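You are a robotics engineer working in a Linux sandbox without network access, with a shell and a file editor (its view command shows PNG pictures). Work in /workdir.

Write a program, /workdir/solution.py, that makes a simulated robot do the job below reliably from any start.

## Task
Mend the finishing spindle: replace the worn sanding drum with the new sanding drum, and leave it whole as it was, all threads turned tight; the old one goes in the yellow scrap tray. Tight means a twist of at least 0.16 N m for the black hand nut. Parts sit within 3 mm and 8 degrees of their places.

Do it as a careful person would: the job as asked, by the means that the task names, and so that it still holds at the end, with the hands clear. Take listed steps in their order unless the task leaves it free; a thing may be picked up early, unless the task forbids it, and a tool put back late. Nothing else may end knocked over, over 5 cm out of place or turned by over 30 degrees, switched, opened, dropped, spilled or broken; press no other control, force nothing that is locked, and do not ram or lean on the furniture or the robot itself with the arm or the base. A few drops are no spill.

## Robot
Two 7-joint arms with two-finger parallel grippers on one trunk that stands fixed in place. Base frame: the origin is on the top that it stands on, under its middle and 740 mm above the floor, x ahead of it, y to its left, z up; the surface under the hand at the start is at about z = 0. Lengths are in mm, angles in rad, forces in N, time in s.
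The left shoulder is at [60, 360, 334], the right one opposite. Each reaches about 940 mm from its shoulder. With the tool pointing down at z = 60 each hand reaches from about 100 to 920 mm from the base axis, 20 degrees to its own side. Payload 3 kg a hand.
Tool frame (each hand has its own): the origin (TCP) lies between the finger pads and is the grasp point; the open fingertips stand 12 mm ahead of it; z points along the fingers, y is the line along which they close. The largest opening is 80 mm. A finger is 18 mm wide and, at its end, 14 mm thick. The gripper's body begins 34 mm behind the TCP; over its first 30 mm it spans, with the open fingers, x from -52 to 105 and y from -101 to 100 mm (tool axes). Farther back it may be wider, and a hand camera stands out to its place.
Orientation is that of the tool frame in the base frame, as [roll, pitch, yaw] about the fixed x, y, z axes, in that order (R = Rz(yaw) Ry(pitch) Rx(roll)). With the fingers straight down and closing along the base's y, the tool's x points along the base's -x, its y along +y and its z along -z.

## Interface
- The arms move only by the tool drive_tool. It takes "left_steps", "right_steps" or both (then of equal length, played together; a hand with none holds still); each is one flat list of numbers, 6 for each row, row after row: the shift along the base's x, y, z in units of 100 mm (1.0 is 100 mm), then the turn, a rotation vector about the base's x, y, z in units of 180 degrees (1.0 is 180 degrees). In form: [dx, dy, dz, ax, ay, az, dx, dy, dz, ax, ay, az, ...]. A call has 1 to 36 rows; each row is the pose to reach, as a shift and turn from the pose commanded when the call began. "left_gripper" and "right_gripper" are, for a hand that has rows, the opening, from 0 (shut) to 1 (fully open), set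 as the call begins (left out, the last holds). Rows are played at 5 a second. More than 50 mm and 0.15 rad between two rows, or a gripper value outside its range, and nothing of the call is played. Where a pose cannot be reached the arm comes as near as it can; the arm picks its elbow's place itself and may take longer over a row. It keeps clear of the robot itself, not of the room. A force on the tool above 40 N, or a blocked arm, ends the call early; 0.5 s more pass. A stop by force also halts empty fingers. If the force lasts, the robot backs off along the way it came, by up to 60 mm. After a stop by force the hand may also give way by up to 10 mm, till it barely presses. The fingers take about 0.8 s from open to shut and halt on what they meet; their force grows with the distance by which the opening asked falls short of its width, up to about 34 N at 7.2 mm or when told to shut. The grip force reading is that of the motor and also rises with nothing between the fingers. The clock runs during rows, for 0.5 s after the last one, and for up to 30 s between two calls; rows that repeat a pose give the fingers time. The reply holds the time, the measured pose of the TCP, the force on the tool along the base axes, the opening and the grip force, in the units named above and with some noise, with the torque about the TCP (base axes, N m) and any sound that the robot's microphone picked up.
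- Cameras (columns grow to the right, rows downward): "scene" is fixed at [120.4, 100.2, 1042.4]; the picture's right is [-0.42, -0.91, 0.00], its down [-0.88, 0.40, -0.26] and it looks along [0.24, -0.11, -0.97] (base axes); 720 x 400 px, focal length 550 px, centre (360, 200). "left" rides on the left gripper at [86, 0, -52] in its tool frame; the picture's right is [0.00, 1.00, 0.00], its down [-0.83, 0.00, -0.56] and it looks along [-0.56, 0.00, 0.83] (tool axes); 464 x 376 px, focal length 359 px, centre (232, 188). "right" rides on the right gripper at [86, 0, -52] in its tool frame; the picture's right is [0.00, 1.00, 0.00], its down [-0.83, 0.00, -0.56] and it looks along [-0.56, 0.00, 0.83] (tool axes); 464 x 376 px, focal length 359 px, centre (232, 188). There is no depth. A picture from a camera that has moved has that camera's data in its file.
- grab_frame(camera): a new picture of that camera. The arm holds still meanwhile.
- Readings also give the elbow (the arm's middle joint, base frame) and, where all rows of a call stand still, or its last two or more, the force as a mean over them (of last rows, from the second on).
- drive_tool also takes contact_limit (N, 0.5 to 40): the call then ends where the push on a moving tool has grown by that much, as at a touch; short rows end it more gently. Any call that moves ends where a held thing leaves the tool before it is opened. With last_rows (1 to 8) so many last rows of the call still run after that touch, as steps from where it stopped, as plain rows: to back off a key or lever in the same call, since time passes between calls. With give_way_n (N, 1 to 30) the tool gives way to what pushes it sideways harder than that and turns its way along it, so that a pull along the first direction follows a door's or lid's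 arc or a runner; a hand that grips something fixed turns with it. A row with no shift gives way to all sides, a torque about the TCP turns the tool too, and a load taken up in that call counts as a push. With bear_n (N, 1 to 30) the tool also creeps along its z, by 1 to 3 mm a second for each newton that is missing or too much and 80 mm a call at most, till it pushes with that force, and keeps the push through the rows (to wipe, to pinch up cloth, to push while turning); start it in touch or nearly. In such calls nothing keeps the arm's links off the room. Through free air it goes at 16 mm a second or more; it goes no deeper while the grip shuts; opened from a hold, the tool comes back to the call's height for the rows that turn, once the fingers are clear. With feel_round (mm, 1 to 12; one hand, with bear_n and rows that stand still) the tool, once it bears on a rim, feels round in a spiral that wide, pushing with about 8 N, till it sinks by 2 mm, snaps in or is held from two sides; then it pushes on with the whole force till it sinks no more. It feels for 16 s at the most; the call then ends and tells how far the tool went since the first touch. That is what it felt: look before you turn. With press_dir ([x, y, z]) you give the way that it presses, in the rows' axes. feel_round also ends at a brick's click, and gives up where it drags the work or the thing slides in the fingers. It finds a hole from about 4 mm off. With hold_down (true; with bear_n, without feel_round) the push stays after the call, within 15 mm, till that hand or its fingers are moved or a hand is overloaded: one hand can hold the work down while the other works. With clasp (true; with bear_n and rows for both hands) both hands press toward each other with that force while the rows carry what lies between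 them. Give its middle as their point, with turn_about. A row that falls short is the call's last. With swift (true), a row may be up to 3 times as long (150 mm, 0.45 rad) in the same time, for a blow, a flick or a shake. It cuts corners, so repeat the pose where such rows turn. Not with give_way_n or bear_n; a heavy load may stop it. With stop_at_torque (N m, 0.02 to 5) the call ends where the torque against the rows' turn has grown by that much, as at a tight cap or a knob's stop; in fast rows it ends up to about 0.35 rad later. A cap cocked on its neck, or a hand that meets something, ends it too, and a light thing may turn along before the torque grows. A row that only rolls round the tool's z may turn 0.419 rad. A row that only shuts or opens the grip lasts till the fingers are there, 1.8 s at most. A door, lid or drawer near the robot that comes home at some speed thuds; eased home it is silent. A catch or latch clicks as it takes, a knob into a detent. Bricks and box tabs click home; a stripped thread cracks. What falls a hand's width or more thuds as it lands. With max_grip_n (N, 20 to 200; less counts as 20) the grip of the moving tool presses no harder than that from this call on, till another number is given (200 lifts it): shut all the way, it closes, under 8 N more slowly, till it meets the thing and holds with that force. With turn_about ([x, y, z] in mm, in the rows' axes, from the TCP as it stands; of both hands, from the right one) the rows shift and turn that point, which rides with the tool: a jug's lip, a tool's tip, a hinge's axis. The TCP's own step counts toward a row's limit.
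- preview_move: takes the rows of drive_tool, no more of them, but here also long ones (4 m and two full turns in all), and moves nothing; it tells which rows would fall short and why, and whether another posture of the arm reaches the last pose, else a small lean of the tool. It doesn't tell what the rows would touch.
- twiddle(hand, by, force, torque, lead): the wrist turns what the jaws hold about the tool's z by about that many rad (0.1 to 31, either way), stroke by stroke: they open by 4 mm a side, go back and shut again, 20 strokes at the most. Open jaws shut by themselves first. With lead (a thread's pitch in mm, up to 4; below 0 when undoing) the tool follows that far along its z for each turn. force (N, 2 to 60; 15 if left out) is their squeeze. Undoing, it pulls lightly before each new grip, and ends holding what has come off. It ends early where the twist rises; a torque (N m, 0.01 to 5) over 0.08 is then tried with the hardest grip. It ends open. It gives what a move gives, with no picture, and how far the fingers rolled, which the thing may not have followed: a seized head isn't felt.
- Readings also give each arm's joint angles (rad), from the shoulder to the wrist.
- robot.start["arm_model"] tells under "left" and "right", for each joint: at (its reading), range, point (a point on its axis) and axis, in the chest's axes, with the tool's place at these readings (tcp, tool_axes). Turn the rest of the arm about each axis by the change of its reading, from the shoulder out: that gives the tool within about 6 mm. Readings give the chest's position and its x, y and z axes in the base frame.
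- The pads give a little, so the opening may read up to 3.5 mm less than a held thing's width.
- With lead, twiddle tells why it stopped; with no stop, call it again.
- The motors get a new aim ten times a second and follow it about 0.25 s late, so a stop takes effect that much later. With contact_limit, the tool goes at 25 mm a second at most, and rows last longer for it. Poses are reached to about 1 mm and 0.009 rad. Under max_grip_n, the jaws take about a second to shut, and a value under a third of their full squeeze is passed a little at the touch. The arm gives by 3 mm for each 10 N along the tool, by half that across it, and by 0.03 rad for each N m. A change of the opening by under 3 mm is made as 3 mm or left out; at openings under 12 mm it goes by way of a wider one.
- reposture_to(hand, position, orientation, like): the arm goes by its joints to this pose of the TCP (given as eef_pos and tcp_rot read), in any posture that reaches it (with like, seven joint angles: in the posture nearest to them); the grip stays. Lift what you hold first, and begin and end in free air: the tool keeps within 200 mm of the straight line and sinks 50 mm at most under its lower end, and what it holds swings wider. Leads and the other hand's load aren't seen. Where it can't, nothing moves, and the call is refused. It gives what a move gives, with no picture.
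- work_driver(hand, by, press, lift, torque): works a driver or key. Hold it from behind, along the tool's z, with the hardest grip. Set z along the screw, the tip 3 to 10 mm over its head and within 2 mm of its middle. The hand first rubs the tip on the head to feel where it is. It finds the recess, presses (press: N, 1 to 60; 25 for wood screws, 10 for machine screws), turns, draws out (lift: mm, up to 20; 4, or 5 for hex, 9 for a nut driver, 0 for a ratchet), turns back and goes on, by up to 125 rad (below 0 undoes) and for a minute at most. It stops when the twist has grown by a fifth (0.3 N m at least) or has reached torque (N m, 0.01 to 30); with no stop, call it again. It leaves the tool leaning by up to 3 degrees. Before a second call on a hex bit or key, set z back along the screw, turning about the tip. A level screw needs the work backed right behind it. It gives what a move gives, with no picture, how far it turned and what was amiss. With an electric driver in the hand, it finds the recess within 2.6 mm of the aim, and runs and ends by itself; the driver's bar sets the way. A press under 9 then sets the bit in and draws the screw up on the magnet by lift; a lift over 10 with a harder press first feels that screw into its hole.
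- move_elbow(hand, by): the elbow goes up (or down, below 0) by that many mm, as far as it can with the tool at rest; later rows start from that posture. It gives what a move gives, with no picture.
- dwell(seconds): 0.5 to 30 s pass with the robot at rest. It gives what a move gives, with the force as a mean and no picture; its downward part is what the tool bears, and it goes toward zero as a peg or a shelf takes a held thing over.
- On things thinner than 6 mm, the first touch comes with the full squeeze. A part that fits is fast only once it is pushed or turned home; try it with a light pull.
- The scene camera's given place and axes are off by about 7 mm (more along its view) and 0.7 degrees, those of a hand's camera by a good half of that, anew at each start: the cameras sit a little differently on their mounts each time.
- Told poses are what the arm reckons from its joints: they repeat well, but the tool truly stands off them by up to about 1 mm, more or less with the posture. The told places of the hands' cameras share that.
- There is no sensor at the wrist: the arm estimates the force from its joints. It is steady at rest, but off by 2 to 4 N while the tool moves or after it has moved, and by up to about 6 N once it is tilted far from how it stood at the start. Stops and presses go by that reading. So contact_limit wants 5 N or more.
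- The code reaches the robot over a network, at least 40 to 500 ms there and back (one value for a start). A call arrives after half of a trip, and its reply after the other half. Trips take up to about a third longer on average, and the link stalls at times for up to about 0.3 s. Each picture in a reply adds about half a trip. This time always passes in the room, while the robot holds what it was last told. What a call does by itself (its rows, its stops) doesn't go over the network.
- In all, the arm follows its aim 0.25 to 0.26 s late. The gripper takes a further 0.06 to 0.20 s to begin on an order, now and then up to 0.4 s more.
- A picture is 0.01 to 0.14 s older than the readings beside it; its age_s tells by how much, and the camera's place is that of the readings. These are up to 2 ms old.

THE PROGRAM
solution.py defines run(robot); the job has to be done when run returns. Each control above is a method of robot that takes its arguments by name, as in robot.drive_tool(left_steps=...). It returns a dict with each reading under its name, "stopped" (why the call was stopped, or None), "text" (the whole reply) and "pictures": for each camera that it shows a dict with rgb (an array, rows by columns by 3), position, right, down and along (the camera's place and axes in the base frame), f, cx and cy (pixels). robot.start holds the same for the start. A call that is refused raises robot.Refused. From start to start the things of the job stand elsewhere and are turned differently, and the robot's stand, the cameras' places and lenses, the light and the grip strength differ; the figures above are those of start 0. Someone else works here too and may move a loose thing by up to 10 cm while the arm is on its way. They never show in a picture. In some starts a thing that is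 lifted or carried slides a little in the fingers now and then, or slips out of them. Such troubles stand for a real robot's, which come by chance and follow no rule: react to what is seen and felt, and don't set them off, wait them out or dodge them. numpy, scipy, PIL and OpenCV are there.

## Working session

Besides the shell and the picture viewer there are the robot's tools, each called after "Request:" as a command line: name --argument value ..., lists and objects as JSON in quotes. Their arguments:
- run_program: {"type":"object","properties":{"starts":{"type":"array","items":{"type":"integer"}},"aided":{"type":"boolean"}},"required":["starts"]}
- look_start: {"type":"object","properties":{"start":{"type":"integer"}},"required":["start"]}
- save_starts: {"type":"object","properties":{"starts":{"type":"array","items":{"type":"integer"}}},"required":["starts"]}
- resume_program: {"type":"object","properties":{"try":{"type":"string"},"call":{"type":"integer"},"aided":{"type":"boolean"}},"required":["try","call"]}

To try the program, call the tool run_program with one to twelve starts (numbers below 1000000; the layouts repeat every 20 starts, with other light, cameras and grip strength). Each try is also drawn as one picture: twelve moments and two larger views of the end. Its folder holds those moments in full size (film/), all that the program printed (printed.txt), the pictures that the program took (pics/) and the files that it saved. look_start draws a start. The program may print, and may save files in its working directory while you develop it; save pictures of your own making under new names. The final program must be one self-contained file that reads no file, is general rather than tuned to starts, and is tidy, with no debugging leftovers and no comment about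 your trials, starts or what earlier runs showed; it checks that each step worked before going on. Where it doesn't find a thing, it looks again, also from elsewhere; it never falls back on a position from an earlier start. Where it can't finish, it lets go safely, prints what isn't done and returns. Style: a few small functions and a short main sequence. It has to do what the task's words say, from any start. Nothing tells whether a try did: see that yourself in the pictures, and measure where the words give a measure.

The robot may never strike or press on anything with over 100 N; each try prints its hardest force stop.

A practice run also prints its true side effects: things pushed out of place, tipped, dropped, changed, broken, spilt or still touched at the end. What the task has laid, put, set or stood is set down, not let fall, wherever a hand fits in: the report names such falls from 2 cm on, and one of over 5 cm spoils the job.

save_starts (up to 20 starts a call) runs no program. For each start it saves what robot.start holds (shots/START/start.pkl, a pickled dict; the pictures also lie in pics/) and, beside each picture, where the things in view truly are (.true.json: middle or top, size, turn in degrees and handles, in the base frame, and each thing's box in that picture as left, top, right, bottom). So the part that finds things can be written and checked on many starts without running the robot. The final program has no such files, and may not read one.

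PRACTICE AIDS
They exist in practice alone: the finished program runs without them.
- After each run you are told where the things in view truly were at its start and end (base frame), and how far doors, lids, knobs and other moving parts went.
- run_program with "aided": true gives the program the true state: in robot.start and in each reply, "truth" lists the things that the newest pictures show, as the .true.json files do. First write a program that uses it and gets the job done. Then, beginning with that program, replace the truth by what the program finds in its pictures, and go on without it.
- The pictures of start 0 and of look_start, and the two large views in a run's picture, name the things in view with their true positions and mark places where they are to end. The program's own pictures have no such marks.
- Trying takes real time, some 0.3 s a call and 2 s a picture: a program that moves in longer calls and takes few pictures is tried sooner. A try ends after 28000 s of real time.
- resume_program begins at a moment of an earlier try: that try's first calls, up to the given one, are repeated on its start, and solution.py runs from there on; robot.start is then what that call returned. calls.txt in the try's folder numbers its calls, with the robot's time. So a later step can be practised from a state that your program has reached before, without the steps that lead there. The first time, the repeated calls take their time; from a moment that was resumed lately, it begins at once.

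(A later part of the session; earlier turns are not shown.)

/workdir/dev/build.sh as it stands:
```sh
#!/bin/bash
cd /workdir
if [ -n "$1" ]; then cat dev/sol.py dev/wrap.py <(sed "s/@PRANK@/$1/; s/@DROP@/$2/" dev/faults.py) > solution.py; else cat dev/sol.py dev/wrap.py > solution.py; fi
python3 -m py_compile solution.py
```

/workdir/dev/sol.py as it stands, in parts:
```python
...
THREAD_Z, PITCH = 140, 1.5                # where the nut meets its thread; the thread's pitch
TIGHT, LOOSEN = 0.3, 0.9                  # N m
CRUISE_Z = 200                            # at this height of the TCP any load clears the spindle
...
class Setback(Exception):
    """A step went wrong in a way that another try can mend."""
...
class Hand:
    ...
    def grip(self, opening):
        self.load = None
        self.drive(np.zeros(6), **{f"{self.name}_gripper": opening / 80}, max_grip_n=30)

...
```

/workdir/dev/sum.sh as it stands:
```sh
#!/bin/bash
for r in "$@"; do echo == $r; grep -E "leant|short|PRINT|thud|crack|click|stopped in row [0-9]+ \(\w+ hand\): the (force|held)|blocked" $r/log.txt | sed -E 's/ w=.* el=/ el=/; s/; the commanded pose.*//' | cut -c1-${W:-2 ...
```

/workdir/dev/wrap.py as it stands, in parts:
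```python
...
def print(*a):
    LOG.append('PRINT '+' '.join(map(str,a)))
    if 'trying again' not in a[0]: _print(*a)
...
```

```bash
cd /workdir; for f in runs/*/log.txt; do grep -B1 -H "held thing left" $f | grep -v "^--" | sed -E 's/ gf=.* el=\[[^]]*\]//; s/; the commanded pose.*//; s/runs\///; s/\/log.txt//; s/stopped in row/row/; s/the held thing left the tool//' | cut -c1-170; done
```

```text
021_start6-  scene mid {'new': ([371.0, -40.0, 55.0], 0), 'spacer': ([370.0, -41.0, 79.0], 0), 'wheel': ([256.0, 170.0, 30.0], 0), 'flange': ([345.0, 111.0, 16.0], 0), 'n
021_start6:   ! 474.5 right  [255.6 169.8  80.4] ['row 4 (right hand): 
023_start0-139 t=371.5 left drive p=[416.1, 239.7, 42.6] w=52.6 gf=26.7 F=[0.6, 0.5, 0.5] q7=0.543  
023_start0:140 t=373.4 left drive p=[416.9, 239.6, 91.2] w=9.2 gf=0.1 F=[1.4, 0.4, -0.6] q7=0.387  ['row 5 (left hand): 
023_start15-188 t=516.9 left drive p=[366.3, 345.4, 40.2] w=51.4 gf=29.3 F=[-1.9, 0.2, 2.9] q7=0.173  
023_start15:189 t=518.6 left drive p=[366.0, 344.7, 81.5] w=28.0 gf=0.1 F=[-0.3, -0.2, 3.3] q7=0.262  ['row 4 (left hand): 
024_start15-273 t=680.5 right drive p=[293.1, 319.1, 25.3] w=39.2  
024_start15:274 t=683.8 right drive p=[293.4, 319.4, 166.5] w=24.8  ['heard: thud', 'row 13 (right hand): 
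028_start15-36 t=246.2 left drive p=[432.8, 375.2, 199.2] w=34.6  
028_start15:37 t=248.3 left drive p=[432.7, 374.7, 55.6] w=18.2  ['row 6 (left hand): 
028_start15-284 t=720.1 left drive p=[433.6, 375.5, 30.8] w=34.6  
028_start15:285 t=723.5 left drive p=[433.3, 374.8, 173.5] w=17.8  ['heard: thud', 'row 13 (left hand): 
029_start2-122 t=357.6 left drive p=[370.8, 114.2, 66.1] w=51.4  
029_start2:123 t=358.9 left drive p=[370.7, 114.6, 111.3] w=11.5  ['row 5 (left hand): 
032_start0-338 t=679.3 left drive p=[372.8, 191.9, 25.7] w=25.5  
032_start0:339 t=683.1 left drive p=[372.8, 191.3, 200.3] w=16.7  ['heard: thud', 'row 16 (left hand): 
032_start0-483 t=900.3 left drive p=[484.8, 195.4, 25.4] w=39.3  
032_start0:484 t=903.2 left drive p=[484.2, 196.1, 160.7] w=12.5  ['heard: thud', 'row 12 (left hand): 
036_start6-62 t=267.6 left drive p=[369.3, -40.2, 135.5] w=39.4  
036_start6:63 t=269.1 left drive p=[369.2, -40.5, 183.2] w=16.7  ['row 5 (left hand): 
036_start6-375 t=762.3 left drive p=[481.6, 174.3, 30.6] w=37.4  
036_start6:376 t=766.1 left drive p=[481.1, 175.0, 201.0] w=22.8  ['heard: thud', 'row 16 (left hand): 
037_start0-206 t=455.9 right drive p=[283.8, 111.3, 51.3] w=41.4  
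037_start0:207 t=458.1 right drive p=[283.2, 111.2, 126.9] w=7.0  ['row 7 (right hand): 
037_start0-474 t=868.4 right drive p=[253.1, 140.0, 50.4] w=41.3  
037_start0:475 t=870.0 right drive p=[254.0, 140.1, 103.9] w=18.1  ['row 5 (right hand): 
```

```bash
cd /workdir; N=40 W=170 dev/sum.sh runs/037_start8 runs/037_start12; ls runs/*/log.txt | wc -l
```

```text
== runs/037_start8
PRINT [drop brush wheel at [252. 161.  74.]]
PRINT brush wheel: it slipped out of the fingers; trying again
PRINT [drop worn drum at [406. 118. 200.]]
PRINT worn drum: it slipped out of the fingers; trying again
PRINT [drop new drum at [373. 172. 200.]]
PRINT new drum: it slipped out of the fingers; trying again
PRINT [drop new drum at [380. 222.  83.]]
PRINT new drum: it slipped out of the fingers; trying again
PRINT [drop spacer at [372. 167. 201.]]
489 t=855.8 left drive p=[372.0, 167.2, 200.7] el=[ 70 369 660]  ['heard: thud']
PRINT spacer: it slipped out of the fingers; trying again
PRINT spacer: the left hand met something; trying again
PRINT spacer: it did not go down onto its seat; trying again
PRINT spacer: it did not go down onto its seat; trying again
PRINT spacer: it did not go down onto its seat; trying again
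PRINT spacer: it did not go down onto its seat; trying again
PRINT spacer: it did not go down onto its seat; trying again
PRINT spacer: it did not go down onto its seat; trying again
PRINT Stopped: the spacer did not get to the spindle. Not done: spacer to the spindle, brush wheel to the spindle, flange to the spindle, hand nut to the spindle
== runs/037_start12
PRINT [drop hand nut at [303.  73. 200.]]
45 t=232.8 left drive p=[302.8, 72.9, 200.3] el=[ 17 339 657]  ['heard: thud']
PRINT hand nut: it slipped out of the fingers; trying again
PRINT Stopped: there is no room for the hand at the hand nut. Not done: hand nut to the rest, flange to the rest, brush wheel to the rest, spacer to the rest, worn drum t
40
```

```bash
cd /workdir; grep -n "SEE" runs/037_start12/log.txt | tail -5 | cut -c1-200; grep -n -A30 "drop spacer" runs/037_start8/log.txt | grep -E "SEE|PRINT" | cut -c1-200; grep -E "SEE.*(worn|new)" runs/037_start8/log.txt | cut -c1-160
```

```text
82:  SEE #16 search hand nut like 0.51 at [304.7  76.4  20. ] err [1.7 3.4] true ([303.0, 73.0, 34.0], 0)
86:  SEE #17 search hand nut like 0.53 at [304.9  72.9  20. ] err [ 1.9 -0.1] true ([303.0, 73.0, 34.0], 0)
89:  SEE #18 search hand nut like 0.62 at [305.4  74.6  20. ] err [2.4 1.6] true ([303.0, 73.0, 34.0], 0)
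92:  SEE #19 search hand nut like 0.41 at [304.9  76.5  20. ] err [1.9 3.5] true ([303.0, 73.0, 34.0], 0)
96:  SEE #20 search hand nut like 0.51 at [305.4  73.1  20. ] err [2.4 0.1] true ([303.0, 73.0, 34.0], 0)
519:PRINT [drop spacer at [372. 167. 201.]]
522-PRINT spacer: it slipped out of the fingers; trying again
526-  SEE #82 search spacer like 0.43 at [378.3 -71.7  12. ] err None true None
530-  SEE #83 search spacer like 0.49 at [469.4  35.3  12. ] err None true None
534-  SEE #84 search spacer like 0.78 at [519.  358.5   9.7] err [-4.  -2.5] true ([523.0, 361.0, 13.0], 90)
542-  SEE #86 search hand nut like 0.92 at [509.4 434.2   8. ] err [-3.6  1.2] true ([513.0, 433.0, 13.0], 27)
549-  SEE #87 near spacer like 0.78 at [515.9 360.6   9.7] err [-7.1 -0.4] true ([523.0, 361.0, 13.0], 90)
  SEE #5 search new drum like 0.97 at [299.    9.3  12. ] err [-2.  -0.7] true ([301.0, 10.0, 29.0], 0)
  SEE #25 near worn drum like 0.72 at [369.8 160.   38. ] err [-0.2  0. ] true ([370.0, 160.0, 55.0], 0)
  SEE #26 near worn drum like 1.00 at [415.3 339.8  12. ] err [ 0.3 -0.2] true ([415.0, 340.0, 29.0], 0)
  SEE #28 near worn drum like 0.99 at [414.3 339.4  12. ] err [-0.7 -0.6] true ([415.0, 340.0, 29.0], 0)
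  SEE #29 search worn drum like 0.56 at [407.6 115.4  20. ] err [-0.4 -1.6] true ([408.0, 117.0, 44.0], 7)
  SEE #30 search worn drum like 0.61 at [407.6 116.8  20. ] err [-0.4 -0.2] true ([408.0, 117.0, 44.0], 7)
  SEE #31 search worn drum like 0.74 at [407.2 113.8  20. ] err [-0.8 -3.2] true ([408.0, 117.0, 44.0], 7)
  SEE #32 search worn drum like 0.63 at [408.9 115.2  20. ] err [ 0.9 -1.8] true ([408.0, 117.0, 44.0], 7)
  SEE #33 search worn drum like 0.56 at [408.5 116.8  20. ] err [ 0.5 -0.2] true ([408.0, 117.0, 44.0], 7)
  SEE #34 search worn drum like 0.53 at [408.5 114.1  20. ] err [ 0.5 -2.9] true ([408.0, 117.0, 44.0], 7)
  SEE #36 near worn drum like 0.78 at [410.4 111.4  20. ] err [ 2.4 -5.6] true ([408.0, 117.0, 44.0], 7)
  SEE #38 near worn drum like 1.00 at [416.4 -16.7  16. ] err [-1.6  0.3] true ([418.0, -17.0, 33.0], 0)
  SEE #41 near new drum like 1.00 at [300.2   9.7  12. ] err [-0.8 -0.3] true ([301.0, 10.0, 29.0], 0)
  SEE #42 near new drum like 1.00 at [414.2 339.8  12. ] err [-0.8 -0.2] true ([415.0, 340.0, 29.0], 0)
  SEE #45 near new drum like 1.00 at [415.5 340.5  12. ] err [0.5 0.5] true ([415.0, 340.0, 29.0], 0)
  SEE #46 search new drum like 0.61 at [377.  220.3  20. ] err [-2.   0.3] true ([379.0, 220.0, 41.0], 180)
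  SEE #47 search new drum like 0.72 at [377.2 221.   20. ] err [-1.8  1. ] true ([379.0, 220.0, 41.0], 180)
  SEE #48 search new drum like 0.56 at [377.3 218.9  20. ] err [-1.7 -1.1] true ([379.0, 220.0, 41.0], 180)
  SEE #49 search new drum like 0.63 at [377.6 219.6  20. ] err [-1.4 -0.4] true ([379.0, 220.0, 41.0], 180)
  SEE #50 search new drum like 0.54 at [377.9 220.6  20. ] err [-1.1  0.6] true ([379.0, 220.0, 41.0], 180)
  SEE #51 search new drum like 0.58 at [377.7 219.1  20. ] err [-1.3 -0.9] true ([379.0, 220.0, 41.0], 180)
  SEE #53 search new drum like 0.57 at [377.  220.4  20. ] err [-2.   0.4] true ([379.0, 220.0, 41.0], 180)
  SEE #54 search new drum like 0.73 at [377.6 220.4  20. ] err [-1.4  0.4] true ([379.0, 220.0, 41.0], 180)
  SEE #55 search new drum like 0.59 at [377.1 218.6  20. ] err [-1.9 -1.4] true ([379.0, 220.0, 41.0], 180)
  SEE #56 search new drum like 0.55 at [377.8 219.4  20. ] err [-1.2 -0.6] true ([379.0, 220.0, 41.0], 180)
  SEE #57 search new drum like 0.66 at [377.4 219.1  20. ] err [-1.6 -0.9] true ([379.0, 220.0, 41.0], 180)
  SEE #58 search new drum like 0.56 at [377.3 218.5  20. ] err [-1.7 -1.5] true ([379.0, 220.0, 41.0], 180)
  SEE #59 near new drum like 0.72 at [380.4 222.1  20. ] err [1.4 2.1] true ([379.0, 220.0, 41.0], 180)
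  SEE #60 search new drum like 0.58 at [376.8 220.5  20. ] err [-2.2 -0.5] true ([379.0, 221.0, 41.0], 180)
  SEE #61 search new drum like 0.70 at [376.8 221.1  20. ] err [-2.2  0.1] true ([379.0, 221.0, 41.0], 180)
  SEE #62 search new drum like 0.56 at [376.8 218.9  20. ] err [-2.2 -2.1] true ([379.0, 221.0, 41.0], 180)
  SEE #63 search new drum like 0.67 at [377.4 220.2  20. ] err [-1.6 -0.8] true ([379.0, 221.0, 41.0], 180)
  SEE #64 search new drum like 0.64 at [377.4 220.6  20. ] err [-1.6 -0.4] true ([379.0, 221.0, 41.0], 180)
  SEE #65 search new drum like 0.57 at [377.7 219.1  20. ] err [-1.3 -1.9] true ([379.0, 221.0, 41.0], 180)
  SEE #67 search new drum like 0.57 at [376.9 220.4  20. ] err [-2.1 -0.6] true ([379.0, 221.0, 41.0], 180)
  SEE #68 search new drum like 0.72 at [377.  221.2  20. ] err [-2.   0.2] true ([379.0, 221.0, 41.0], 180)
  SEE #69 search new drum like 0.57 at [377.1 219.1  20. ] err [-1.9 -1.9] true ([379.0, 221.0, 41.0], 180)
  SEE #70 search new drum like 0.62 at [377.2 220.6  20. ] err [-1.8 -0.4] true ([379.0, 221.0, 41.0], 180)
  SEE #71 search new drum like 0.60 at [377.3 220.7  20. ] err [-1.7 -0.3] true ([379.0, 221.0, 41.0], 180)
  SEE #72 search new drum like 0.55 at [377.3 219.3  20. ] err [-1.7 -1.7] true ([379.0, 221.0, 41.0], 180)
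  SEE #73 near new drum like 0.73 at [380.4 222.6  20. ] err [1.4 1.6] true ([379.0, 221.0, 41.0], 180)
  SEE #74 near new drum like 1.00 at [411.9 340.   12. ] err [-1.1 -0. ] true ([413.0, 340.0, 29.0], 180)
  SEE #77 near new drum like 1.00 at [413.  340.2  12. ] err [-0.   0.2] true ([413.0, 340.0, 29.0], 180)
  SEE #78 near new drum like 0.74 at [369.8 160.4  38. ] err [-0.2  0.4] true ([370.0, 160.0, 55.0], 180)
  SEE #80 near new drum like 0.80 at [369.5 160.4  38. ] err [-0.5  0.4] true ([370.0, 160.0, 55.0], 180)
  SEE #97 near new drum like 0.79 at [369.4 160.2  38. ] err [-0.6  0.2] true ([370.0, 160.0, 55.0], 180)
  SEE #104 near new drum like 0.73 at [369.8 160.5  38. ] err [-0.2  0.5] true ([370.0, 160.0, 55.0], 180)
  SEE #111 near new drum like 0.77 at [369.4 160.4  38. ] err [-0.6  0.4] true ([370.0, 160.0, 55.0], 180)
  SEE #118 near new drum like 0.75 at [369.7 160.4  38. ] err [-0.3  0.4] true ([370.0, 160.0, 55.0], 180)
  SEE #125 near new drum like 0.75 at [369.8 160.3  38. ] err [-0.2  0.3] true ([370.0, 160.0, 55.0], 180)
  SEE #132 near new drum like 0.78 at [369.8 160.4  38. ] err [-0.2  0.4] true ([370.0, 160.0, 55.0], 180)
```

```bash
cd /workdir; grep -n twiddle runs/036_start15/calls.txt runs/036_start4/calls.txt | cut -c1-200; cat > solution.py <<'E'
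import numpy as np
def run(robot):
    r=robot.drive_tool(left_steps=[0]*18,left_gripper=0,max_grip_n=200)
    r=robot.dwell(seconds=0.5); print('grip',r['left_grip_width'],r['left_grip_force'],r['left_torque'],r['left_tcp_rot'])
    out=[]
    for k in range(12):
        robot.drive_tool(left_steps=[0,0,0,0,0,-0.01/np.pi]*2)
        r=robot.dwell(seconds=0.5); out.append((r['left_tcp_rot'][2],r['left_torque'][2]))
    print('tighter',out); out=[]
    raise SystemExit
E
```

```text
runs/036_start15/calls.txt:41:41 129.2 s twiddle
runs/036_start15/calls.txt:42:42 192.0 s twiddle
runs/036_start15/calls.txt:43:43 253.7 s twiddle
runs/036_start15/calls.txt:368:368 950.7 s twiddle
runs/036_start15/calls.txt:369:369 1016.4 s twiddle
runs/036_start15/calls.txt:370:370 1041.4 s twiddle
runs/036_start4/calls.txt:38:38 112.0 s twiddle
runs/036_start4/calls.txt:39:39 176.1 s twiddle
runs/036_start4/calls.txt:40:40 238.7 s twiddle
runs/036_start4/calls.txt:372:372 843.9 s twiddle
runs/036_start4/calls.txt:373:373 909.8 s twiddle
runs/036_start4/calls.txt:374:374 936.9 s twiddle
```

Request:
resume_program --try "036_start4" --call 374

```text
start 4: the program ran to its end; ended at 967 s after 26 calls; force stops 0; side effects: spindle nut is still touched; picture: runs/038_start4/film.png
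truly, at the start (base frame, mm): new sanding drum middle [205.0, -120.0, 29.0], turned 142.0 degrees; polishing brush wheel middle [270.0, 10.0, 104.0], turned -90.0 degrees; steel flange middle [270.0, 10.0, 126.0], turned -90.0 degrees; black hand nut middle [270.0, 10.0, 141.0], turned -90.0 degrees; scrap tray top [325.0, -165.0, 16.0], turned -90.0 degrees; spindle leaflet middle [539.0, -6.0, 133.0], turned -90.0 degrees; yellow scrap tray middle [325.0, -165.0, 25.0], turned -90.0 degrees; orange buffing cloth middle [386.0, -419.0, 15.0], its own corners [[335.0, -399.0, 1.0], [272.0, -452.0, 12.0], [486.0, -387.0, 1.0], [444.0, -318.0, 1.0]], 30% lying open; spindle stand middle [270.0, 10.0, 77.0], turned -90.0 degrees; spindle board middle [270.0, 10.0, 6.0], turned -90.0 degrees
truly, at the end (base frame, mm): polishing brush wheel middle [270.0, 10.0, 104.0], turned -94.0 degrees; worn sanding drum middle [327.0, -169.0, 33.0], turned -78.0 degrees; scrap tray top [325.0, -158.0, 16.0], turned -90.0 degrees; spindle stand middle [270.0, 11.0, 77.0], turned -94.0 degrees; spindle board middle [270.0, 10.0, 6.0], turned -90.0 degrees; yellow scrap tray middle [325.0, -158.0, 25.0], turned -90.0 degrees; spindle leaflet middle [539.0, -6.0, 133.0], turned -90.0 degrees; orange buffing cloth middle [386.0, -419.0, 15.0], its own corners [[335.0, -399.0, 1.0], [272.0, -452.0, 12.0], [486.0, -387.0, 1.0], [444.0, -318.0, 1.0]], 30% lying open
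grip 34.8 38.9 [0.01, -0.09, 0.1] [3.14, -0.019, 0.393]
tighter [(0.391, 0.38), (0.391, 0.62), (0.389, 0.92), (0.379, 0.86), (0.367, 0.82), (0.358, 0.82), (0.347, 0.81), (0.338, 0.86), (0.33, 0.79), (0.32, 0.76), (0.311, 0.75), (0.304, 0.92)]
```

```bash
cd /workdir; cat > solution.py <<'E'
import numpy as np
def run(robot):
    r=robot.drive_tool(left_steps=[0]*18,left_gripper=0,max_grip_n=200)
    r=robot.dwell(seconds=0.5); print('grip',r['left_grip_width'],r['left_grip_force'],r['left_torque'],r['left_tcp_rot'])
    out=[]
    for k in range(24):
        robot.drive_tool(left_steps=[0,0,0,0,0,(0.004 if k<14 else 0.03)/np.pi]*2)
        r=robot.dwell(seconds=0.5); out.append((r['left_tcp_rot'][2],r['left_torque'][2]))
    print('looser',out); out=[]
    raise RuntimeError('experiment')
E
```

```text
(no output)
```

Request:
resume_program --try "036_start4" --call 374

```text
start 4: the program crashed; ended at 994 s after 50 calls; force stops 0; side effects: spindle nut is still touched; picture: runs/039_start4/film.png
truly, at the start (base frame, mm): new sanding drum middle [205.0, -120.0, 29.0], turned 142.0 degrees; polishing brush wheel middle [270.0, 10.0, 104.0], turned -90.0 degrees; steel flange middle [270.0, 10.0, 126.0], turned -90.0 degrees; black hand nut middle [270.0, 10.0, 141.0], turned -90.0 degrees; scrap tray top [325.0, -165.0, 16.0], turned -90.0 degrees; spindle leaflet middle [539.0, -6.0, 133.0], turned -90.0 degrees; yellow scrap tray middle [325.0, -165.0, 25.0], turned -90.0 degrees; orange buffing cloth middle [386.0, -419.0, 15.0], its own corners [[335.0, -399.0, 1.0], [272.0, -452.0, 12.0], [486.0, -387.0, 1.0], [444.0, -318.0, 1.0]], 30% lying open; spindle stand middle [270.0, 10.0, 77.0], turned -90.0 degrees; spindle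 board middle [270.0, 10.0, 6.0], turned -90.0 degrees
truly, at the end (base frame, mm): new sanding drum middle [270.0, 10.0, 55.0], turned 142.0 degrees; polishing brush wheel middle [270.0, 10.0, 104.0], turned -89.0 degrees; steel flange middle [270.0, 10.0, 126.0], turned -90.0 degrees; black hand nut middle [270.0, 10.0, 141.0], turned -69.0 degrees; worn sanding drum middle [327.0, -169.0, 33.0], turned -78.0 degrees; scrap tray top [325.0, -158.0, 16.0], turned -90.0 degrees; spindle stand middle [270.0, 10.0, 77.0], turned -90.0 degrees; spindle board middle [270.0, 10.0, 6.0], turned -90.0 degrees; yellow scrap tray middle [325.0, -158.0, 25.0], turned -90.0 degrees; spindle leaflet middle [539.0, -6.0, 133.0], turned -90.0 degrees; orange buffing cloth middle [386.0, -419.0, 15.0], its own corners [[335.0, -399.0, 1.0], [272.0, -452.0, 12.0], [486.0, -387.0, 1.0], [444.0, -318.0, 1.0]], 30% lying open
grip 34.8 38.9 [0.01, -0.09, 0.1] [3.14, -0.019, 0.393]
looser [(0.393, 0.1), (0.394, -0.13), (0.396, -0.17), (0.403, -0.2), (0.403, -0.16), (0.405, -0.23), (0.414, -0.26), (0.415, -0.26), (0.424, -0.3), (0.424, -0.28), (0.424, -0.22), (0.433, -0.26), (0.434, -0.23), (0.444, -0.15), (0.468, -0.12), (0.501, -0.2), (0.531, -0.24), (0.56, -0.07), (0.592, -0.12), (0.621, -0.1), (0.653, -0.19), (0.684, -0.14), (0.714, -0.26), (0.745, -0.2)]
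Traceback (most recent call last):
  File "solution.py", line 10, in run
    raise RuntimeError('experiment')
RuntimeError: experiment
```

```bash
cd /workdir; cat > solution.py <<'E'
import numpy as np
def run(robot):
    r=robot.drive_tool(left_steps=[0]*18,left_gripper=0,max_grip_n=200)
    r=robot.dwell(seconds=2); print('grip',r['left_grip_width'],r['left_grip_force'],r['left_torque'],r['left_tcp_rot'])
    y0=r['left_tcp_rot'][2]
    def sweep(steps):
        out=[]
        for s in steps:
            robot.drive_tool(left_steps=[0,0,0,0,0,s/np.pi]*2)
            t=[robot.dwell(seconds=0.5) for _ in range(4)]
            out.append(f"{t[-1]['left_tcp_rot'][2]-y0:.3f}:{np.mean([r['left_torque'][2] for r in t]):.2f}")
        print(' '.join(out))
    sweep([0.008]*6+[0.04]*8+[0.12]*10)
    sweep([-0.12]*10+[-0.04]*9+[-0.008]*6)
    raise RuntimeError('experiment')
E
```

```text
(no output)
```

Request:
resume_program --try "036_start4" --call 374

```text
start 4: the program crashed; ended at 1223 s after 247 calls; force stops 0; side effects: spindle nut is still touched; picture: runs/040_start4/film.png
truly, at the start (base frame, mm): new sanding drum middle [205.0, -120.0, 29.0], turned 142.0 degrees; polishing brush wheel middle [270.0, 10.0, 104.0], turned -90.0 degrees; steel flange middle [270.0, 10.0, 126.0], turned -90.0 degrees; black hand nut middle [270.0, 10.0, 141.0], turned -90.0 degrees; scrap tray top [325.0, -165.0, 16.0], turned -90.0 degrees; spindle leaflet middle [539.0, -6.0, 133.0], turned -90.0 degrees; yellow scrap tray middle [325.0, -165.0, 25.0], turned -90.0 degrees; orange buffing cloth middle [386.0, -419.0, 15.0], its own corners [[335.0, -399.0, 1.0], [272.0, -452.0, 12.0], [486.0, -387.0, 1.0], [444.0, -318.0, 1.0]], 30%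 lying open; spindle stand middle [270.0, 10.0, 77.0], turned -90.0 degrees; spindle board middle [270.0, 10.0, 6.0], turned -90.0 degrees
truly, at the end (base frame, mm): new sanding drum middle [270.0, 10.0, 55.0], turned 142.0 degrees; polishing brush wheel middle [270.0, 10.0, 104.0], turned -90.0 degrees; steel flange middle [270.0, 10.0, 126.0], turned -91.0 degrees; black hand nut middle [270.0, 10.0, 141.0], turned -90.0 degrees; worn sanding drum middle [327.0, -169.0, 33.0], turned -78.0 degrees; scrap tray top [325.0, -158.0, 16.0], turned -90.0 degrees; spindle stand middle [270.0, 10.0, 77.0], turned -90.0 degrees; spindle board middle [270.0, 10.0, 6.0], turned -90.0 degrees; yellow scrap tray middle [325.0, -158.0, 25.0], turned -90.0 degrees; spindle leaflet middle [539.0, -6.0, 133.0], turned -90.0 degrees; orange buffing cloth middle [386.0, -419.0, 15.0], its own corners [[335.0, -399.0, 1.0], [272.0, -452.0, 12.0], [486.0, -387.0, 1.0], [444.0, -318.0, 1.0]], 30% lying open
grip 34.8 38.9 [0.0, -0.09, 0.1] [3.14, -0.019, 0.393]
0.003:-0.13 0.003:-0.19 0.014:-0.17 0.024:-0.06 0.035:-0.08 0.043:-0.15 0.080:-0.20 0.120:-0.17 0.164:-0.13 0.199:-0.30 0.242:-0.19 0.284:-0.17 0.324:-0.10 0.365:-0.16 0.487:0.06 0.605:0.06 0.729:0.12 0.844:-0.05 0.968:0.05 1.083:-0.02 1.206:0.08 1.330:0.03 1.445:0.11 1.571:-0.05
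1.450:-0.06 1.331:-0.11 1.208:-0.04 1.092:0.05 0.968:0.08 0.851:0.07 0.727:-0.02 0.605:0.08 0.492:-0.06 0.368:0.05 0.328:0.18 0.291:0.15 0.254:0.09 0.216:0.22 0.172:0.29 0.138:0.39 0.098:0.24 0.057:0.25 0.014:0.31 0.003:0.31 0.003:0.26 0.000:0.45 -0.006:0.73 -0.009:0.73 -0.016:0.72
Traceback (most recent call last):
  File "solution.py", line 15, in run
    raise RuntimeError('experiment')
RuntimeError: experiment
```

```bash
cd /workdir; sed -i 's/^TIGHT, LOOSEN = 0.3, 0.9                  # N m/TIGHT, LOOSEN = 0.35, 0.9                 # N m/' dev/sol.py; grep -n "^TIGHT" dev/sol.py; dev/build.sh
```

```text
48:TIGHT, LOOSEN = 0.35, 0.9                 # N m
```

Request:
run_program --starts '[101,102,103,105,107,109,110,113]' --aided true

```text
start 101: the program ran to its end; ended at 937 s after 378 calls; force stops 0; side effects: none; picture: runs/041_start101/film.png
truly, at the start (base frame, mm): new sanding drum middle [291.0, -114.0, 29.0], turned -99.0 degrees; polishing brush wheel middle [370.0, 60.0, 104.0], turned -90.0 degrees; steel flange middle [370.0, 60.0, 126.0], turned -90.0 degrees; black hand nut middle [370.0, 60.0, 141.0], turned -90.0 degrees; worn sanding drum middle [370.0, 60.0, 55.0], turned -90.0 degrees; scrap tray top [425.0, -115.0, 16.0], turned -90.0 degrees; yellow scrap tray middle [425.0, -115.0, 25.0], turned -90.0 degrees; spindle leaflet middle [636.0, 65.0, 133.0], turned -92.0 degrees; orange buffing cloth middle [486.0, -369.0, 15.0], its own corners [[435.0, -349.0, 1.0], [372.0, -402.0, 12.0], [586.0, -337.0, 1.0], [544.0, -268.0, 1.0]], 30% lying open; spindle stand middle [370.0, 60.0, 77.0], turned -90.0 degrees; spindle board middle [370.0, 60.0, 6.0], turned -90.0 degrees; blue work t-shirt middle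 [482.0, 543.0, 44.0], its own corners (two of the hem, then the upper outer ends) [[388.0, 535.0, 4.0], [493.0, 561.0, 2.0], [401.0, 414.0, 12.0], [413.0, 602.0, 1.0]], the middle of its top edge [592.0, 511.0, 4.0], 12% lying open
truly, at the end (base frame, mm): new sanding drum middle [370.0, 60.0, 55.0], turned -100.0 degrees; polishing brush wheel middle [370.0, 59.0, 104.0], turned -91.0 degrees; steel flange middle [370.0, 60.0, 126.0], turned -91.0 degrees; black hand nut middle [369.0, 60.0, 141.0], turned -95.0 degrees; worn sanding drum middle [428.0, -117.0, 33.0], turned -90.0 degrees; scrap tray top [425.0, -115.0, 16.0], turned -90.0 degrees; blue work t-shirt middle [482.0, 543.0, 44.0], its own corners (two of the hem, then the upper outer ends) [[388.0, 535.0, 4.0], [493.0, 561.0, 2.0], [401.0, 414.0, 12.0], [413.0, 602.0, 1.0]], the middle of its top edge [592.0, 511.0, 4.0], 12% lying open; orange buffing cloth middle [486.0, -369.0, 15.0], its own corners [[435.0, -349.0, 1.0], [372.0, -402.0, 12.0], [586.0, -337.0, 1.0], [544.0, -268.0, 1.0]], 30% lying open
The new drum is fitted, the nut is tight and the worn drum is in the scrap tray.

start 102: the program ran to its end; ended at 944 s after 391 calls; force stops 0; side effects: none; picture: runs/041_start102/film.png
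truly, at the start (base frame, mm): new sanding drum middle [222.0, -72.0, 27.0], turned 106.0 degrees; polishing brush wheel middle [370.0, 110.0, 104.0], turned -90.0 degrees; steel flange middle [370.0, 110.0, 126.0], turned -90.0 degrees; black hand nut middle [370.0, 110.0, 141.0], turned -90.0 degrees; scrap tray top [425.0, -65.0, 16.0], turned -90.0 degrees; spindle leaflet middle [634.0, 56.0, 133.0], turned -92.0 degrees; blue work t-shirt middle [482.0, 593.0, 44.0], its own corners (two of the hem, then the upper outer ends) [[388.0, 585.0, 4.0], [492.0, 612.0, 2.0], [401.0, 464.0, 12.0], [413.0, 652.0, 1.0]], the middle of its top edge [592.0, 561.0, 4.0], 12% lying open; yellow scrap tray middle [425.0, -65.0, 25.0], turned -90.0 degrees; spindle stand middle [370.0, 110.0, 77.0], turned -90.0 degrees; spindle board middle [370.0, 110.0, 6.0], turned -90.0 degrees
truly, at the end (base frame, mm): polishing brush wheel middle [370.0, 110.0, 104.0], turned -87.0 degrees; steel flange middle [370.0, 110.0, 126.0], turned -96.0 degrees; black hand nut middle [370.0, 110.0, 141.0], turned -91.0 degrees; worn sanding drum middle [425.0, -67.0, 33.0], turned -133.0 degrees; scrap tray top [425.0, -65.0, 16.0], turned -90.0 degrees; blue work t-shirt middle [482.0, 593.0, 44.0], its own corners (two of the hem, then the upper outer ends) [[388.0, 585.0, 4.0], [492.0, 612.0, 2.0], [401.0, 464.0, 12.0], [413.0, 652.0, 1.0]], the middle of its top edge [592.0, 561.0, 4.0], 12% lying open; orange buffing cloth middle [486.0, -319.0, 15.0], its own corners [[435.0, -299.0, 1.0], [372.0, -352.0, 12.0], [586.0, -287.0, 1.0], [544.0, -218.0, 1.0]], 30% lying open
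The new drum is fitted, the nut is tight and the worn drum is in the scrap tray.

start 103: the program ran to its end; ended at 909 s after 387 calls; force stops 0; side effects: none; picture: runs/041_start103/film.png
truly, at the start (base frame, mm): new sanding drum middle [284.0, -148.0, 29.0], turned 69.0 degrees; polishing brush wheel middle [370.0, 10.0, 104.0], turned -90.0 degrees; steel flange middle [370.0, 10.0, 126.0], turned -90.0 degrees; black hand nut middle [370.0, 10.0, 141.0], turned -90.0 degrees; scrap tray top [425.0, -165.0, 16.0], turned -90.0 degrees; spindle leaflet middle [635.0, 9.0, 133.0], turned -91.0 degrees; yellow scrap tray middle [425.0, -165.0, 25.0], turned -90.0 degrees; orange buffing cloth middle [486.0, -419.0, 15.0], its own corners [[435.0, -399.0, 1.0], [372.0, -452.0, 12.0], [586.0, -387.0, 1.0], [544.0, -318.0, 1.0]], 30% lying open; spindle stand middle [370.0, 10.0, 77.0], turned -90.0 degrees; spindle board middle [370.0, 10.0, 6.0], turned -90.0 degrees
truly, at the end (base frame, mm): polishing brush wheel middle [371.0, 10.0, 104.0], turned -89.0 degrees; steel flange middle [371.0, 10.0, 126.0], turned -91.0 degrees; black hand nut middle [370.0, 10.0, 141.0], turned -92.0 degrees; worn sanding drum middle [427.0, -167.0, 33.0], turned -90.0 degrees; scrap tray top [425.0, -165.0, 16.0], turned -90.0 degrees; blue work t-shirt middle [482.0, 493.0, 44.0], its own corners (two of the hem, then the upper outer ends) [[388.0, 485.0, 4.0], [493.0, 511.0, 2.0], [401.0, 364.0, 12.0], [413.0, 552.0, 1.0]], the middle of its top edge [592.0, 461.0, 4.0], 12% lying open; orange buffing cloth middle [486.0, -419.0, 15.0], its own corners [[435.0, -399.0, 1.0], [372.0, -452.0, 12.0], [586.0, -387.0, 1.0], [544.0, -318.0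, 1.0]], 30% lying open
The new drum is fitted, the nut is tight and the worn drum is in the scrap tray.

start 105: the program ran to its end; ended at 1056 s after 443 calls; force stops 0; side effects: none; picture: runs/041_start105/film.png
truly, at the start (base frame, mm): new sanding drum middle [235.0, -125.0, 29.0], turned -90.0 degrees; polishing brush wheel middle [320.0, 10.0, 104.0], turned -90.0 degrees; steel flange middle [320.0, 10.0, 126.0], turned -90.0 degrees; black hand nut middle [320.0, 10.0, 141.0], turned -90.0 degrees; scrap tray top [375.0, -165.0, 16.0], turned -90.0 degrees; spindle leaflet middle [583.0, 12.0, 133.0], turned -88.0 degrees; yellow scrap tray middle [375.0, -165.0, 25.0], turned -90.0 degrees; orange buffing cloth middle [436.0, -419.0, 15.0], its own corners [[385.0, -399.0, 1.0], [322.0, -452.0, 12.0], [536.0, -387.0, 1.0], [494.0, -318.0, 1.0]], 30% lying open; blue work t-shirt middle [432.0, 493.0, 44.0], its own corners (two of the hem, then the upper outer ends) [[338.0, 485.0, 4.0], [443.0, 511.0, 2.0], [351.0, 364.0, 12.0], [363.0, 552.0, 1.0]], the middle of its top edge [542.0, 461.0, 4.0], 12% lying open; spindle stand middle [320.0, 10.0, 77.0], turned -90.0 degrees; spindle board middle [320.0, 10.0, 6.0], turned -90.0 degrees
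truly, at the end (base frame, mm): polishing brush wheel middle [320.0, 10.0, 104.0], turned -91.0 degrees; steel flange middle [320.0, 10.0, 126.0], turned -90.0 degrees; black hand nut middle [320.0, 10.0, 141.0], turned -90.0 degrees; worn sanding drum middle [376.0, -166.0, 33.0], turned -75.0 degrees; scrap tray top [375.0, -165.0, 16.0], turned -90.0 degrees; blue work t-shirt middle [432.0, 493.0, 44.0], its own corners (two of the hem, then the upper outer ends) [[338.0, 485.0, 4.0], [443.0, 511.0, 2.0], [351.0, 364.0, 12.0], [363.0, 552.0, 1.0]], the middle of its top edge [542.0, 461.0, 4.0], 12% lying open; orange buffing cloth middle [436.0, -419.0, 15.0], its own corners [[385.0, -399.0, 1.0], [322.0, -452.0, 12.0], [536.0, -387.0, 1.0], [494.0, -318.0, 1.0]], 30% lying open
The new drum is fitted, the nut is tight and the worn drum is in the scrap tray.

start 107: the program ran to its end; ended at 1007 s after 464 calls; force stops 0; side effects: none; picture: runs/041_start107/film.png
truly, at the start (base frame, mm): new sanding drum middle [246.0, -122.0, 29.0], turned -86.0 degrees; polishing brush wheel middle [370.0, 60.0, 104.0], turned -90.0 degrees; steel flange middle [370.0, 60.0, 126.0], turned -90.0 degrees; black hand nut middle [370.0, 60.0, 141.0], turned -90.0 degrees; scrap tray top [425.0, -115.0, 16.0], turned -90.0 degrees; spindle leaflet middle [634.0, 72.0, 133.0], turned -88.0 degrees; yellow scrap tray middle [425.0, -115.0, 25.0], turned -90.0 degrees; orange buffing cloth middle [486.0, -369.0, 15.0], its own corners [[435.0, -349.0, 1.0], [372.0, -402.0, 12.0], [586.0, -337.0, 1.0], [544.0, -268.0, 1.0]], 30% lying open; blue work t-shirt middle [482.0, 543.0, 44.0], its own corners (two of the hem, then the upper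 outer ends) [[388.0, 535.0, 4.0], [492.0, 562.0, 2.0], [401.0, 414.0, 12.0], [413.0, 602.0, 1.0]], the middle of its top edge [592.0, 511.0, 4.0], 12% lying open
truly, at the end (base frame, mm): polishing brush wheel middle [370.0, 60.0, 104.0], turned -90.0 degrees; steel flange middle [371.0, 60.0, 126.0], turned -90.0 degrees; black hand nut middle [370.0, 60.0, 141.0], turned -92.0 degrees; worn sanding drum middle [426.0, -117.0, 33.0], turned -91.0 degrees; scrap tray top [425.0, -115.0, 16.0], turned -90.0 degrees; blue work t-shirt middle [482.0, 543.0, 44.0], its own corners (two of the hem, then the upper outer ends) [[388.0, 535.0, 4.0], [492.0, 562.0, 2.0], [401.0, 414.0, 12.0], [413.0, 602.0, 1.0]], the middle of its top edge [592.0, 511.0, 4.0], 12% lying open; orange buffing cloth middle [486.0, -369.0, 15.0], its own corners [[435.0, -349.0, 1.0], [372.0, -402.0, 12.0], [586.0, -337.0, 1.0], [544.0, -268.0, 1.0]], 30% lying open
The new drum is fitted, the nut is tight and the worn drum is in the scrap tray.

start 109: the program ran to its end; ended at 1025 s after 375 calls; force stops 0; side effects: none; picture: runs/041_start109/film.png
truly, at the start (base frame, mm): new sanding drum middle [307.0, -75.0, 29.0], turned 18.0 degrees; polishing brush wheel middle [370.0, 60.0, 104.0], turned -90.0 degrees; steel flange middle [370.0, 60.0, 126.0], turned -90.0 degrees; black hand nut middle [370.0, 60.0, 141.0], turned -90.0 degrees; worn sanding drum middle [370.0, 60.0, 55.0], turned -90.0 degrees; scrap tray top [425.0, -115.0, 16.0], turned -90.0 degrees; spindle leaflet middle [627.0, 82.0, 133.0], turned -90.0 degrees; orange buffing cloth middle [486.0, -369.0, 15.0], its own corners [[435.0, -349.0, 1.0], [372.0, -402.0, 12.0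], [586.0, -337.0, 1.0], [544.0, -268.0, 1.0]], 30% lying open; yellow scrap tray middle [425.0, -115.0, 25.0], turned -90.0 degrees; spindle stand middle [370.0, 60.0, 77.0], turned -90.0 degrees; spindle board middle [370.0, 60.0, 6.0], turned -90.0 degrees; blue work t-shirt middle [482.0, 543.0, 44.0], its own corners (two of the hem, then the upper outer ends) [[388.0, 535.0, 4.0], [492.0, 562.0, 2.0], [401.0, 414.0, 12.0], [413.0, 602.0, 1.0]], the middle of its top edge [592.0, 511.0, 4.0], 12% lying open
truly, at the end (base frame, mm): new sanding drum middle [370.0, 60.0, 55.0], turned 17.0 degrees; polishing brush wheel middle [370.0, 60.0, 104.0], turned -90.0 degrees; steel flange middle [370.0, 60.0, 126.0], turned -90.0 degrees; black hand nut middle [370.0, 60.0, 141.0], turned -96.0 degrees; worn sanding drum middle [425.0, -117.0, 33.0], turned -89.0 degrees; scrap tray top [425.0, -115.0, 16.0], turned -90.0 degrees; blue work t-shirt middle [482.0, 543.0, 44.0], its own corners (two of the hem, then the upper outer ends) [[388.0, 535.0, 4.0], [492.0, 562.0, 2.0], [401.0, 414.0, 12.0], [413.0, 602.0, 1.0]], the middle of its top edge [592.0, 511.0, 4.0], 12% lying open; orange buffing cloth middle [486.0, -369.0, 15.0], its own corners [[435.0, -349.0, 1.0], [372.0, -402.0, 12.0], [586.0, -337.0, 1.0], [544.0, -268.0, 1.0]], 30% lying open
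The new drum is fitted, the nut is tight and the worn drum is in the scrap tray.

start 110: the program ran to its end; ended at 954 s after 413 calls; force stops 0; side effects: none; picture: runs/041_start110/film.png
truly, at the start (base frame, mm): new sanding drum middle [216.0, -122.0, 25.0], turned -139.0 degrees; polishing brush wheel middle [370.0, 60.0, 104.0], turned -90.0 degrees; steel flange middle [370.0, 60.0, 126.0], turned -90.0 degrees; black hand nut middle [370.0, 60.0, 141.0], turned -90.0 degrees; worn sanding drum middle [370.0, 60.0, 55.0], turned -90.0 degrees; orange buffing cloth middle [486.0, -369.0, 15.0], its own corners [[435.0, -349.0, 1.0], [372.0, -402.0, 12.0], [586.0, -337.0, 1.0], [544.0, -268.0, 1.0]], 30% lying open; yellow scrap tray middle [425.0, -115.0, 25.0], turned -90.0 degrees; spindle leaflet middle [637.0, 44.0, 133.0], turned -92.0 degrees; blue work t-shirt middle [482.0, 543.0, 44.0], its own corners (two of the hem, then the upper outer ends) [[388.0, 535.0, 4.0], [493.0, 561.0, 2.0], [401.0, 414.0, 12.0], [413.0, 602.0, 1.0]], the middle of its top edge [592.0, 511.0, 4.0], 12% lying open
truly, at the end (base frame, mm): new sanding drum middle [371.0, 60.0, 55.0], turned -141.0 degrees; polishing brush wheel middle [371.0, 60.0, 104.0], turned -90.0 degrees; steel flange middle [371.0, 60.0, 126.0], turned -93.0 degrees; black hand nut middle [370.0, 60.0, 141.0], turned 120.0 degrees; worn sanding drum middle [425.0, -116.0, 33.0], turned -96.0 degrees; scrap tray top [425.0, -115.0, 16.0], turned -90.0 degrees; blue work t-shirt middle [482.0, 543.0, 44.0], its own corners (two of the hem, then the upper outer ends) [[388.0, 535.0, 4.0], [493.0, 561.0, 2.0], [401.0, 414.0, 12.0], [413.0, 602.0, 1.0]],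 the middle of its top edge [592.0, 511.0, 4.0], 12% lying open; orange buffing cloth middle [486.0, -369.0, 15.0], its own corners [[435.0, -349.0, 1.0], [372.0, -402.0, 12.0], [586.0, -337.0, 1.0], [544.0, -268.0, 1.0]], 30% lying open
The new drum is fitted, the nut is tight and the worn drum is in the scrap tray.

start 113: the program ran to its end; ended at 986 s after 447 calls; force stops 0; side effects: none; picture: runs/041_start113/film.png
truly, at the start (base frame, mm): new sanding drum middle [196.0, -178.0, 29.0], turned 5.0 degrees; polishing brush wheel middle [320.0, 10.0, 104.0], turned -90.0 degrees; steel flange middle [320.0, 10.0, 126.0], turned -90.0 degrees; black hand nut middle [320.0, 10.0, 141.0], turned -90.0 degrees; scrap tray top [375.0, -165.0, 16.0], turned -90.0 degrees; spindle leaflet middle [586.0, 44.0, 133.0], turned -91.0 degrees; orange buffing cloth middle [436.0, -419.0, 15.0], its own corners [[385.0, -399.0, 1.0], [322.0, -452.0, 12.0], [536.0, -387.0, 1.0], [494.0, -318.0, 1.0]], 30% lying open; spindle stand middle [320.0, 10.0, 77.0], turned -90.0 degrees; spindle board middle [320.0, 10.0, 6.0], turned -90.0 degrees; yellow scrap tray middle [375.0, -165.0, 25.0], turned -90.0 degrees
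truly, at the end (base frame, mm): polishing brush wheel middle [320.0, 10.0, 104.0], turned -91.0 degrees; steel flange middle [321.0, 10.0, 126.0], turned -90.0 degrees; black hand nut middle [320.0, 10.0, 141.0], turned -100.0 degrees; worn sanding drum middle [361.0, -167.0, 33.0], turned -108.0 degrees; scrap tray top [375.0, -165.0, 16.0], turned -90.0 degrees; blue work t-shirt middle [432.0, 493.0, 44.0], its own corners (two of the hem, then the upper outer ends) [[338.0, 485.0, 4.0], [442.0, 512.0, 2.0], [351.0, 364.0, 12.0], [363.0, 552.0, 1.0]], the middle of its top edge [542.0, 461.0, 4.0], 12% lying open; orange buffing cloth middle [436.0, -419.0, 15.0], its own corners [[385.0, -399.0, 1.0], [322.0, -452.0, 12.0], [536.0, -387.0, 1.0], [494.0, -318.0, 1.0]], 30% lying open
The new drum is fitted, the nut is tight and the worn drum is in the scrap tray.
```

```bash
cd /workdir; W=190 dev/sum.sh runs/041_*; grep -h "twist" runs/041_*/log.txt | sed -E 's/ q=.* el=/ el=/' | cut -c1-170
```

```text
== runs/041_start101
PRINT The new drum is fitted, the nut is tight and the worn drum is in the scrap tray.
== runs/041_start102
PRINT The new drum is fitted, the nut is tight and the worn drum is in the scrap tray.
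== runs/041_start103
PRINT The new drum is fitted, the nut is tight and the worn drum is in the scrap tray.
== runs/041_start105
179 t=464.7 left drive p=[363.8, 190.2, 86.4] el=[138 314 648]  ['stopped in row 4 (left hand): the held thing left the tool
PRINT worn drum: it slipped out of the fingers; trying again
198 t=493.0 left drive p=[364.2, 188.4, 200.1] el=[ 36 401 657]  ['heard: thud', 'stopped in row 15 (left hand): the held thing left the tool
PRINT worn drum: it slipped out of the fingers; trying again
302 t=661.2 left drive p=[365.8, 117.9, 76.1] el=[191 278 622]  ['stopped in row 5 (left hand): the held thing left the tool
PRINT spacer: it slipped out of the fingers; trying again
PRINT The new drum is fitted, the nut is tight and the worn drum is in the scrap tray.
== runs/041_start107
126 t=354.6 left drive p=[415.7, 167.9, 71.0] el=[225 309 611]  ['heard: thud', 'stopped in row 6 (left hand): the held thing left the tool
PRINT spacer: it slipped out of the fingers; trying again
256 t=539.6 left drive p=[416.4, 244.5, 95.9] el=[205 343 626]  ['stopped in row 5 (left hand): the held thing left the tool
PRINT new drum: it slipped out of the fingers; trying again
PRINT spacer: it was not where it had been; trying again
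PRINT The new drum is fitted, the nut is tight and the worn drum is in the scrap tray.
== runs/041_start109
PRINT The new drum is fitted, the nut is tight and the worn drum is in the scrap tray.
== runs/041_start110
62 t=262.8 left drive p=[482.3, 195.3, 139.9] el=[159 321 643]  ['heard: thud', 'stopped in row 4 (left hand): the held thing left the tool
PRINT flange: it slipped out of the fingers; trying again
PRINT The new drum is fitted, the nut is tight and the worn drum is in the scrap tray.
== runs/041_start113
155 t=402.8 left drive p=[344.3, 107.8, 199.8] el=[ 83 403 657]  ['stopped in row 4 (left hand): the held thing left the tool
PRINT worn drum: it slipped out of the fingers; trying again
341 t=674.3 right drive p=[202.6, 140.5, 132.7] el=[ 123 -214  619]  ['stopped in row 8 (right hand): the held thing left the tool
PRINT brush wheel: it slipped out of the fingers; trying again
PRINT The new drum is fitted, the nut is tight and the worn drum is in the scrap tray.
358 t=907.5 left twidd p=[369.1, 59.8, 147.5] w=57.6 gf=0.0 F=[0.0, -0.7, 0.7] el=[120 302 650]  ['fingers rolled: 2.042', 'strokes: 3', 'stopped: the twist at the wrist 
372 t=915.5 left twidd p=[370.7, 109.9, 147.0] w=56.8 gf=0.1 F=[-0.1, -3.9, 1.8] el=[102 319 655]  ['fingers rolled: 2.443', 'strokes: 3', 'stopped: the twist at the wris
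368 t=882.1 left twidd p=[370.6, 10.4, 146.9] w=57.0 gf=0.1 F=[-2.7, 0.3, 0.8] el=[149 289 640]  ['fingers rolled: 2.129', 'strokes: 3', 'stopped: the twist at the wrist 
422 t=1024.2 left twidd p=[320.1, 9.4, 148.2] w=57.0 gf=0.3 F=[-1.6, -0.5, 1.3] el=[114 291 649]  ['fingers rolled: 2.164', 'strokes: 3', 'stopped: the twist at the wrist
445 t=980.3 left twidd p=[370.5, 60.0, 147.5] w=57.0 gf=0.0 F=[-1.9, 1.1, -3.4] el=[122 302 649]  ['fingers rolled: 2.478', 'strokes: 3', 'stopped: the twist at the wrist
357 t=995.2 left twidd p=[370.1, 60.7, 147.0] w=56.8 gf=0.0 F=[0.3, -1.5, 0.5] el=[121 302 650]  ['fingers rolled: 2.356', 'strokes: 4', 'stopped: the twist at the wrist 
393 t=926.7 left twidd p=[370.1, 60.0, 149.4] w=56.9 gf=0.1 F=[1.2, 1.2, -0.4] el=[120 302 650]  ['fingers rolled: 5.114', 'strokes: 4', 'stopped: the twist at the wrist 
429 t=960.4 left twidd p=[319.9, 9.5, 149.8] w=56.6 gf=0.2 F=[-0.2, -0.4, 0.1] el=[112 292 649]  ['fingers rolled: 1.937', 'strokes: 3', 'stopped: the twist at the wrist 
```

```bash
cd /workdir; cat > dev/faults2.py <<'E'

# ================= development only: drops over the shaft
import os
RNG=np.random.default_rng(int.from_bytes(os.urandom(4),'little'))
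STEPS=STEPS[:@N@]
_go=Hand.go; COUNT={}
def go(self,place,turn,step=35,**o):
    if self.load and step==12 and self.place[2]>70 and COUNT.get(self.load,0)<@K@:
        part=self.load; COUNT[part]=COUNT.get(part,0)+1; u=RNG.uniform(0.3,1)
        _go(self,self.place+u*(place-self.place),self.turn,step,**o)
        print(f'[drop {part.name} at {self.place.round()}]')
        self.grip(min(80,self.opening+10)); self.grip(0)
        raise Setback('it slipped out of the fingers')
    return _go(self,place,turn,step,**o)
Hand.go=go
E
cat dev/sol.py dev/wrap.py <(sed 's/@N@/2/; s/@K@/3/' dev/faults2.py) > solution.py; echo "
_run2=run
def run(robot):
    _run2(robot); raise RuntimeError('experiment')" >> solution.py
```

```text
(no output)
```

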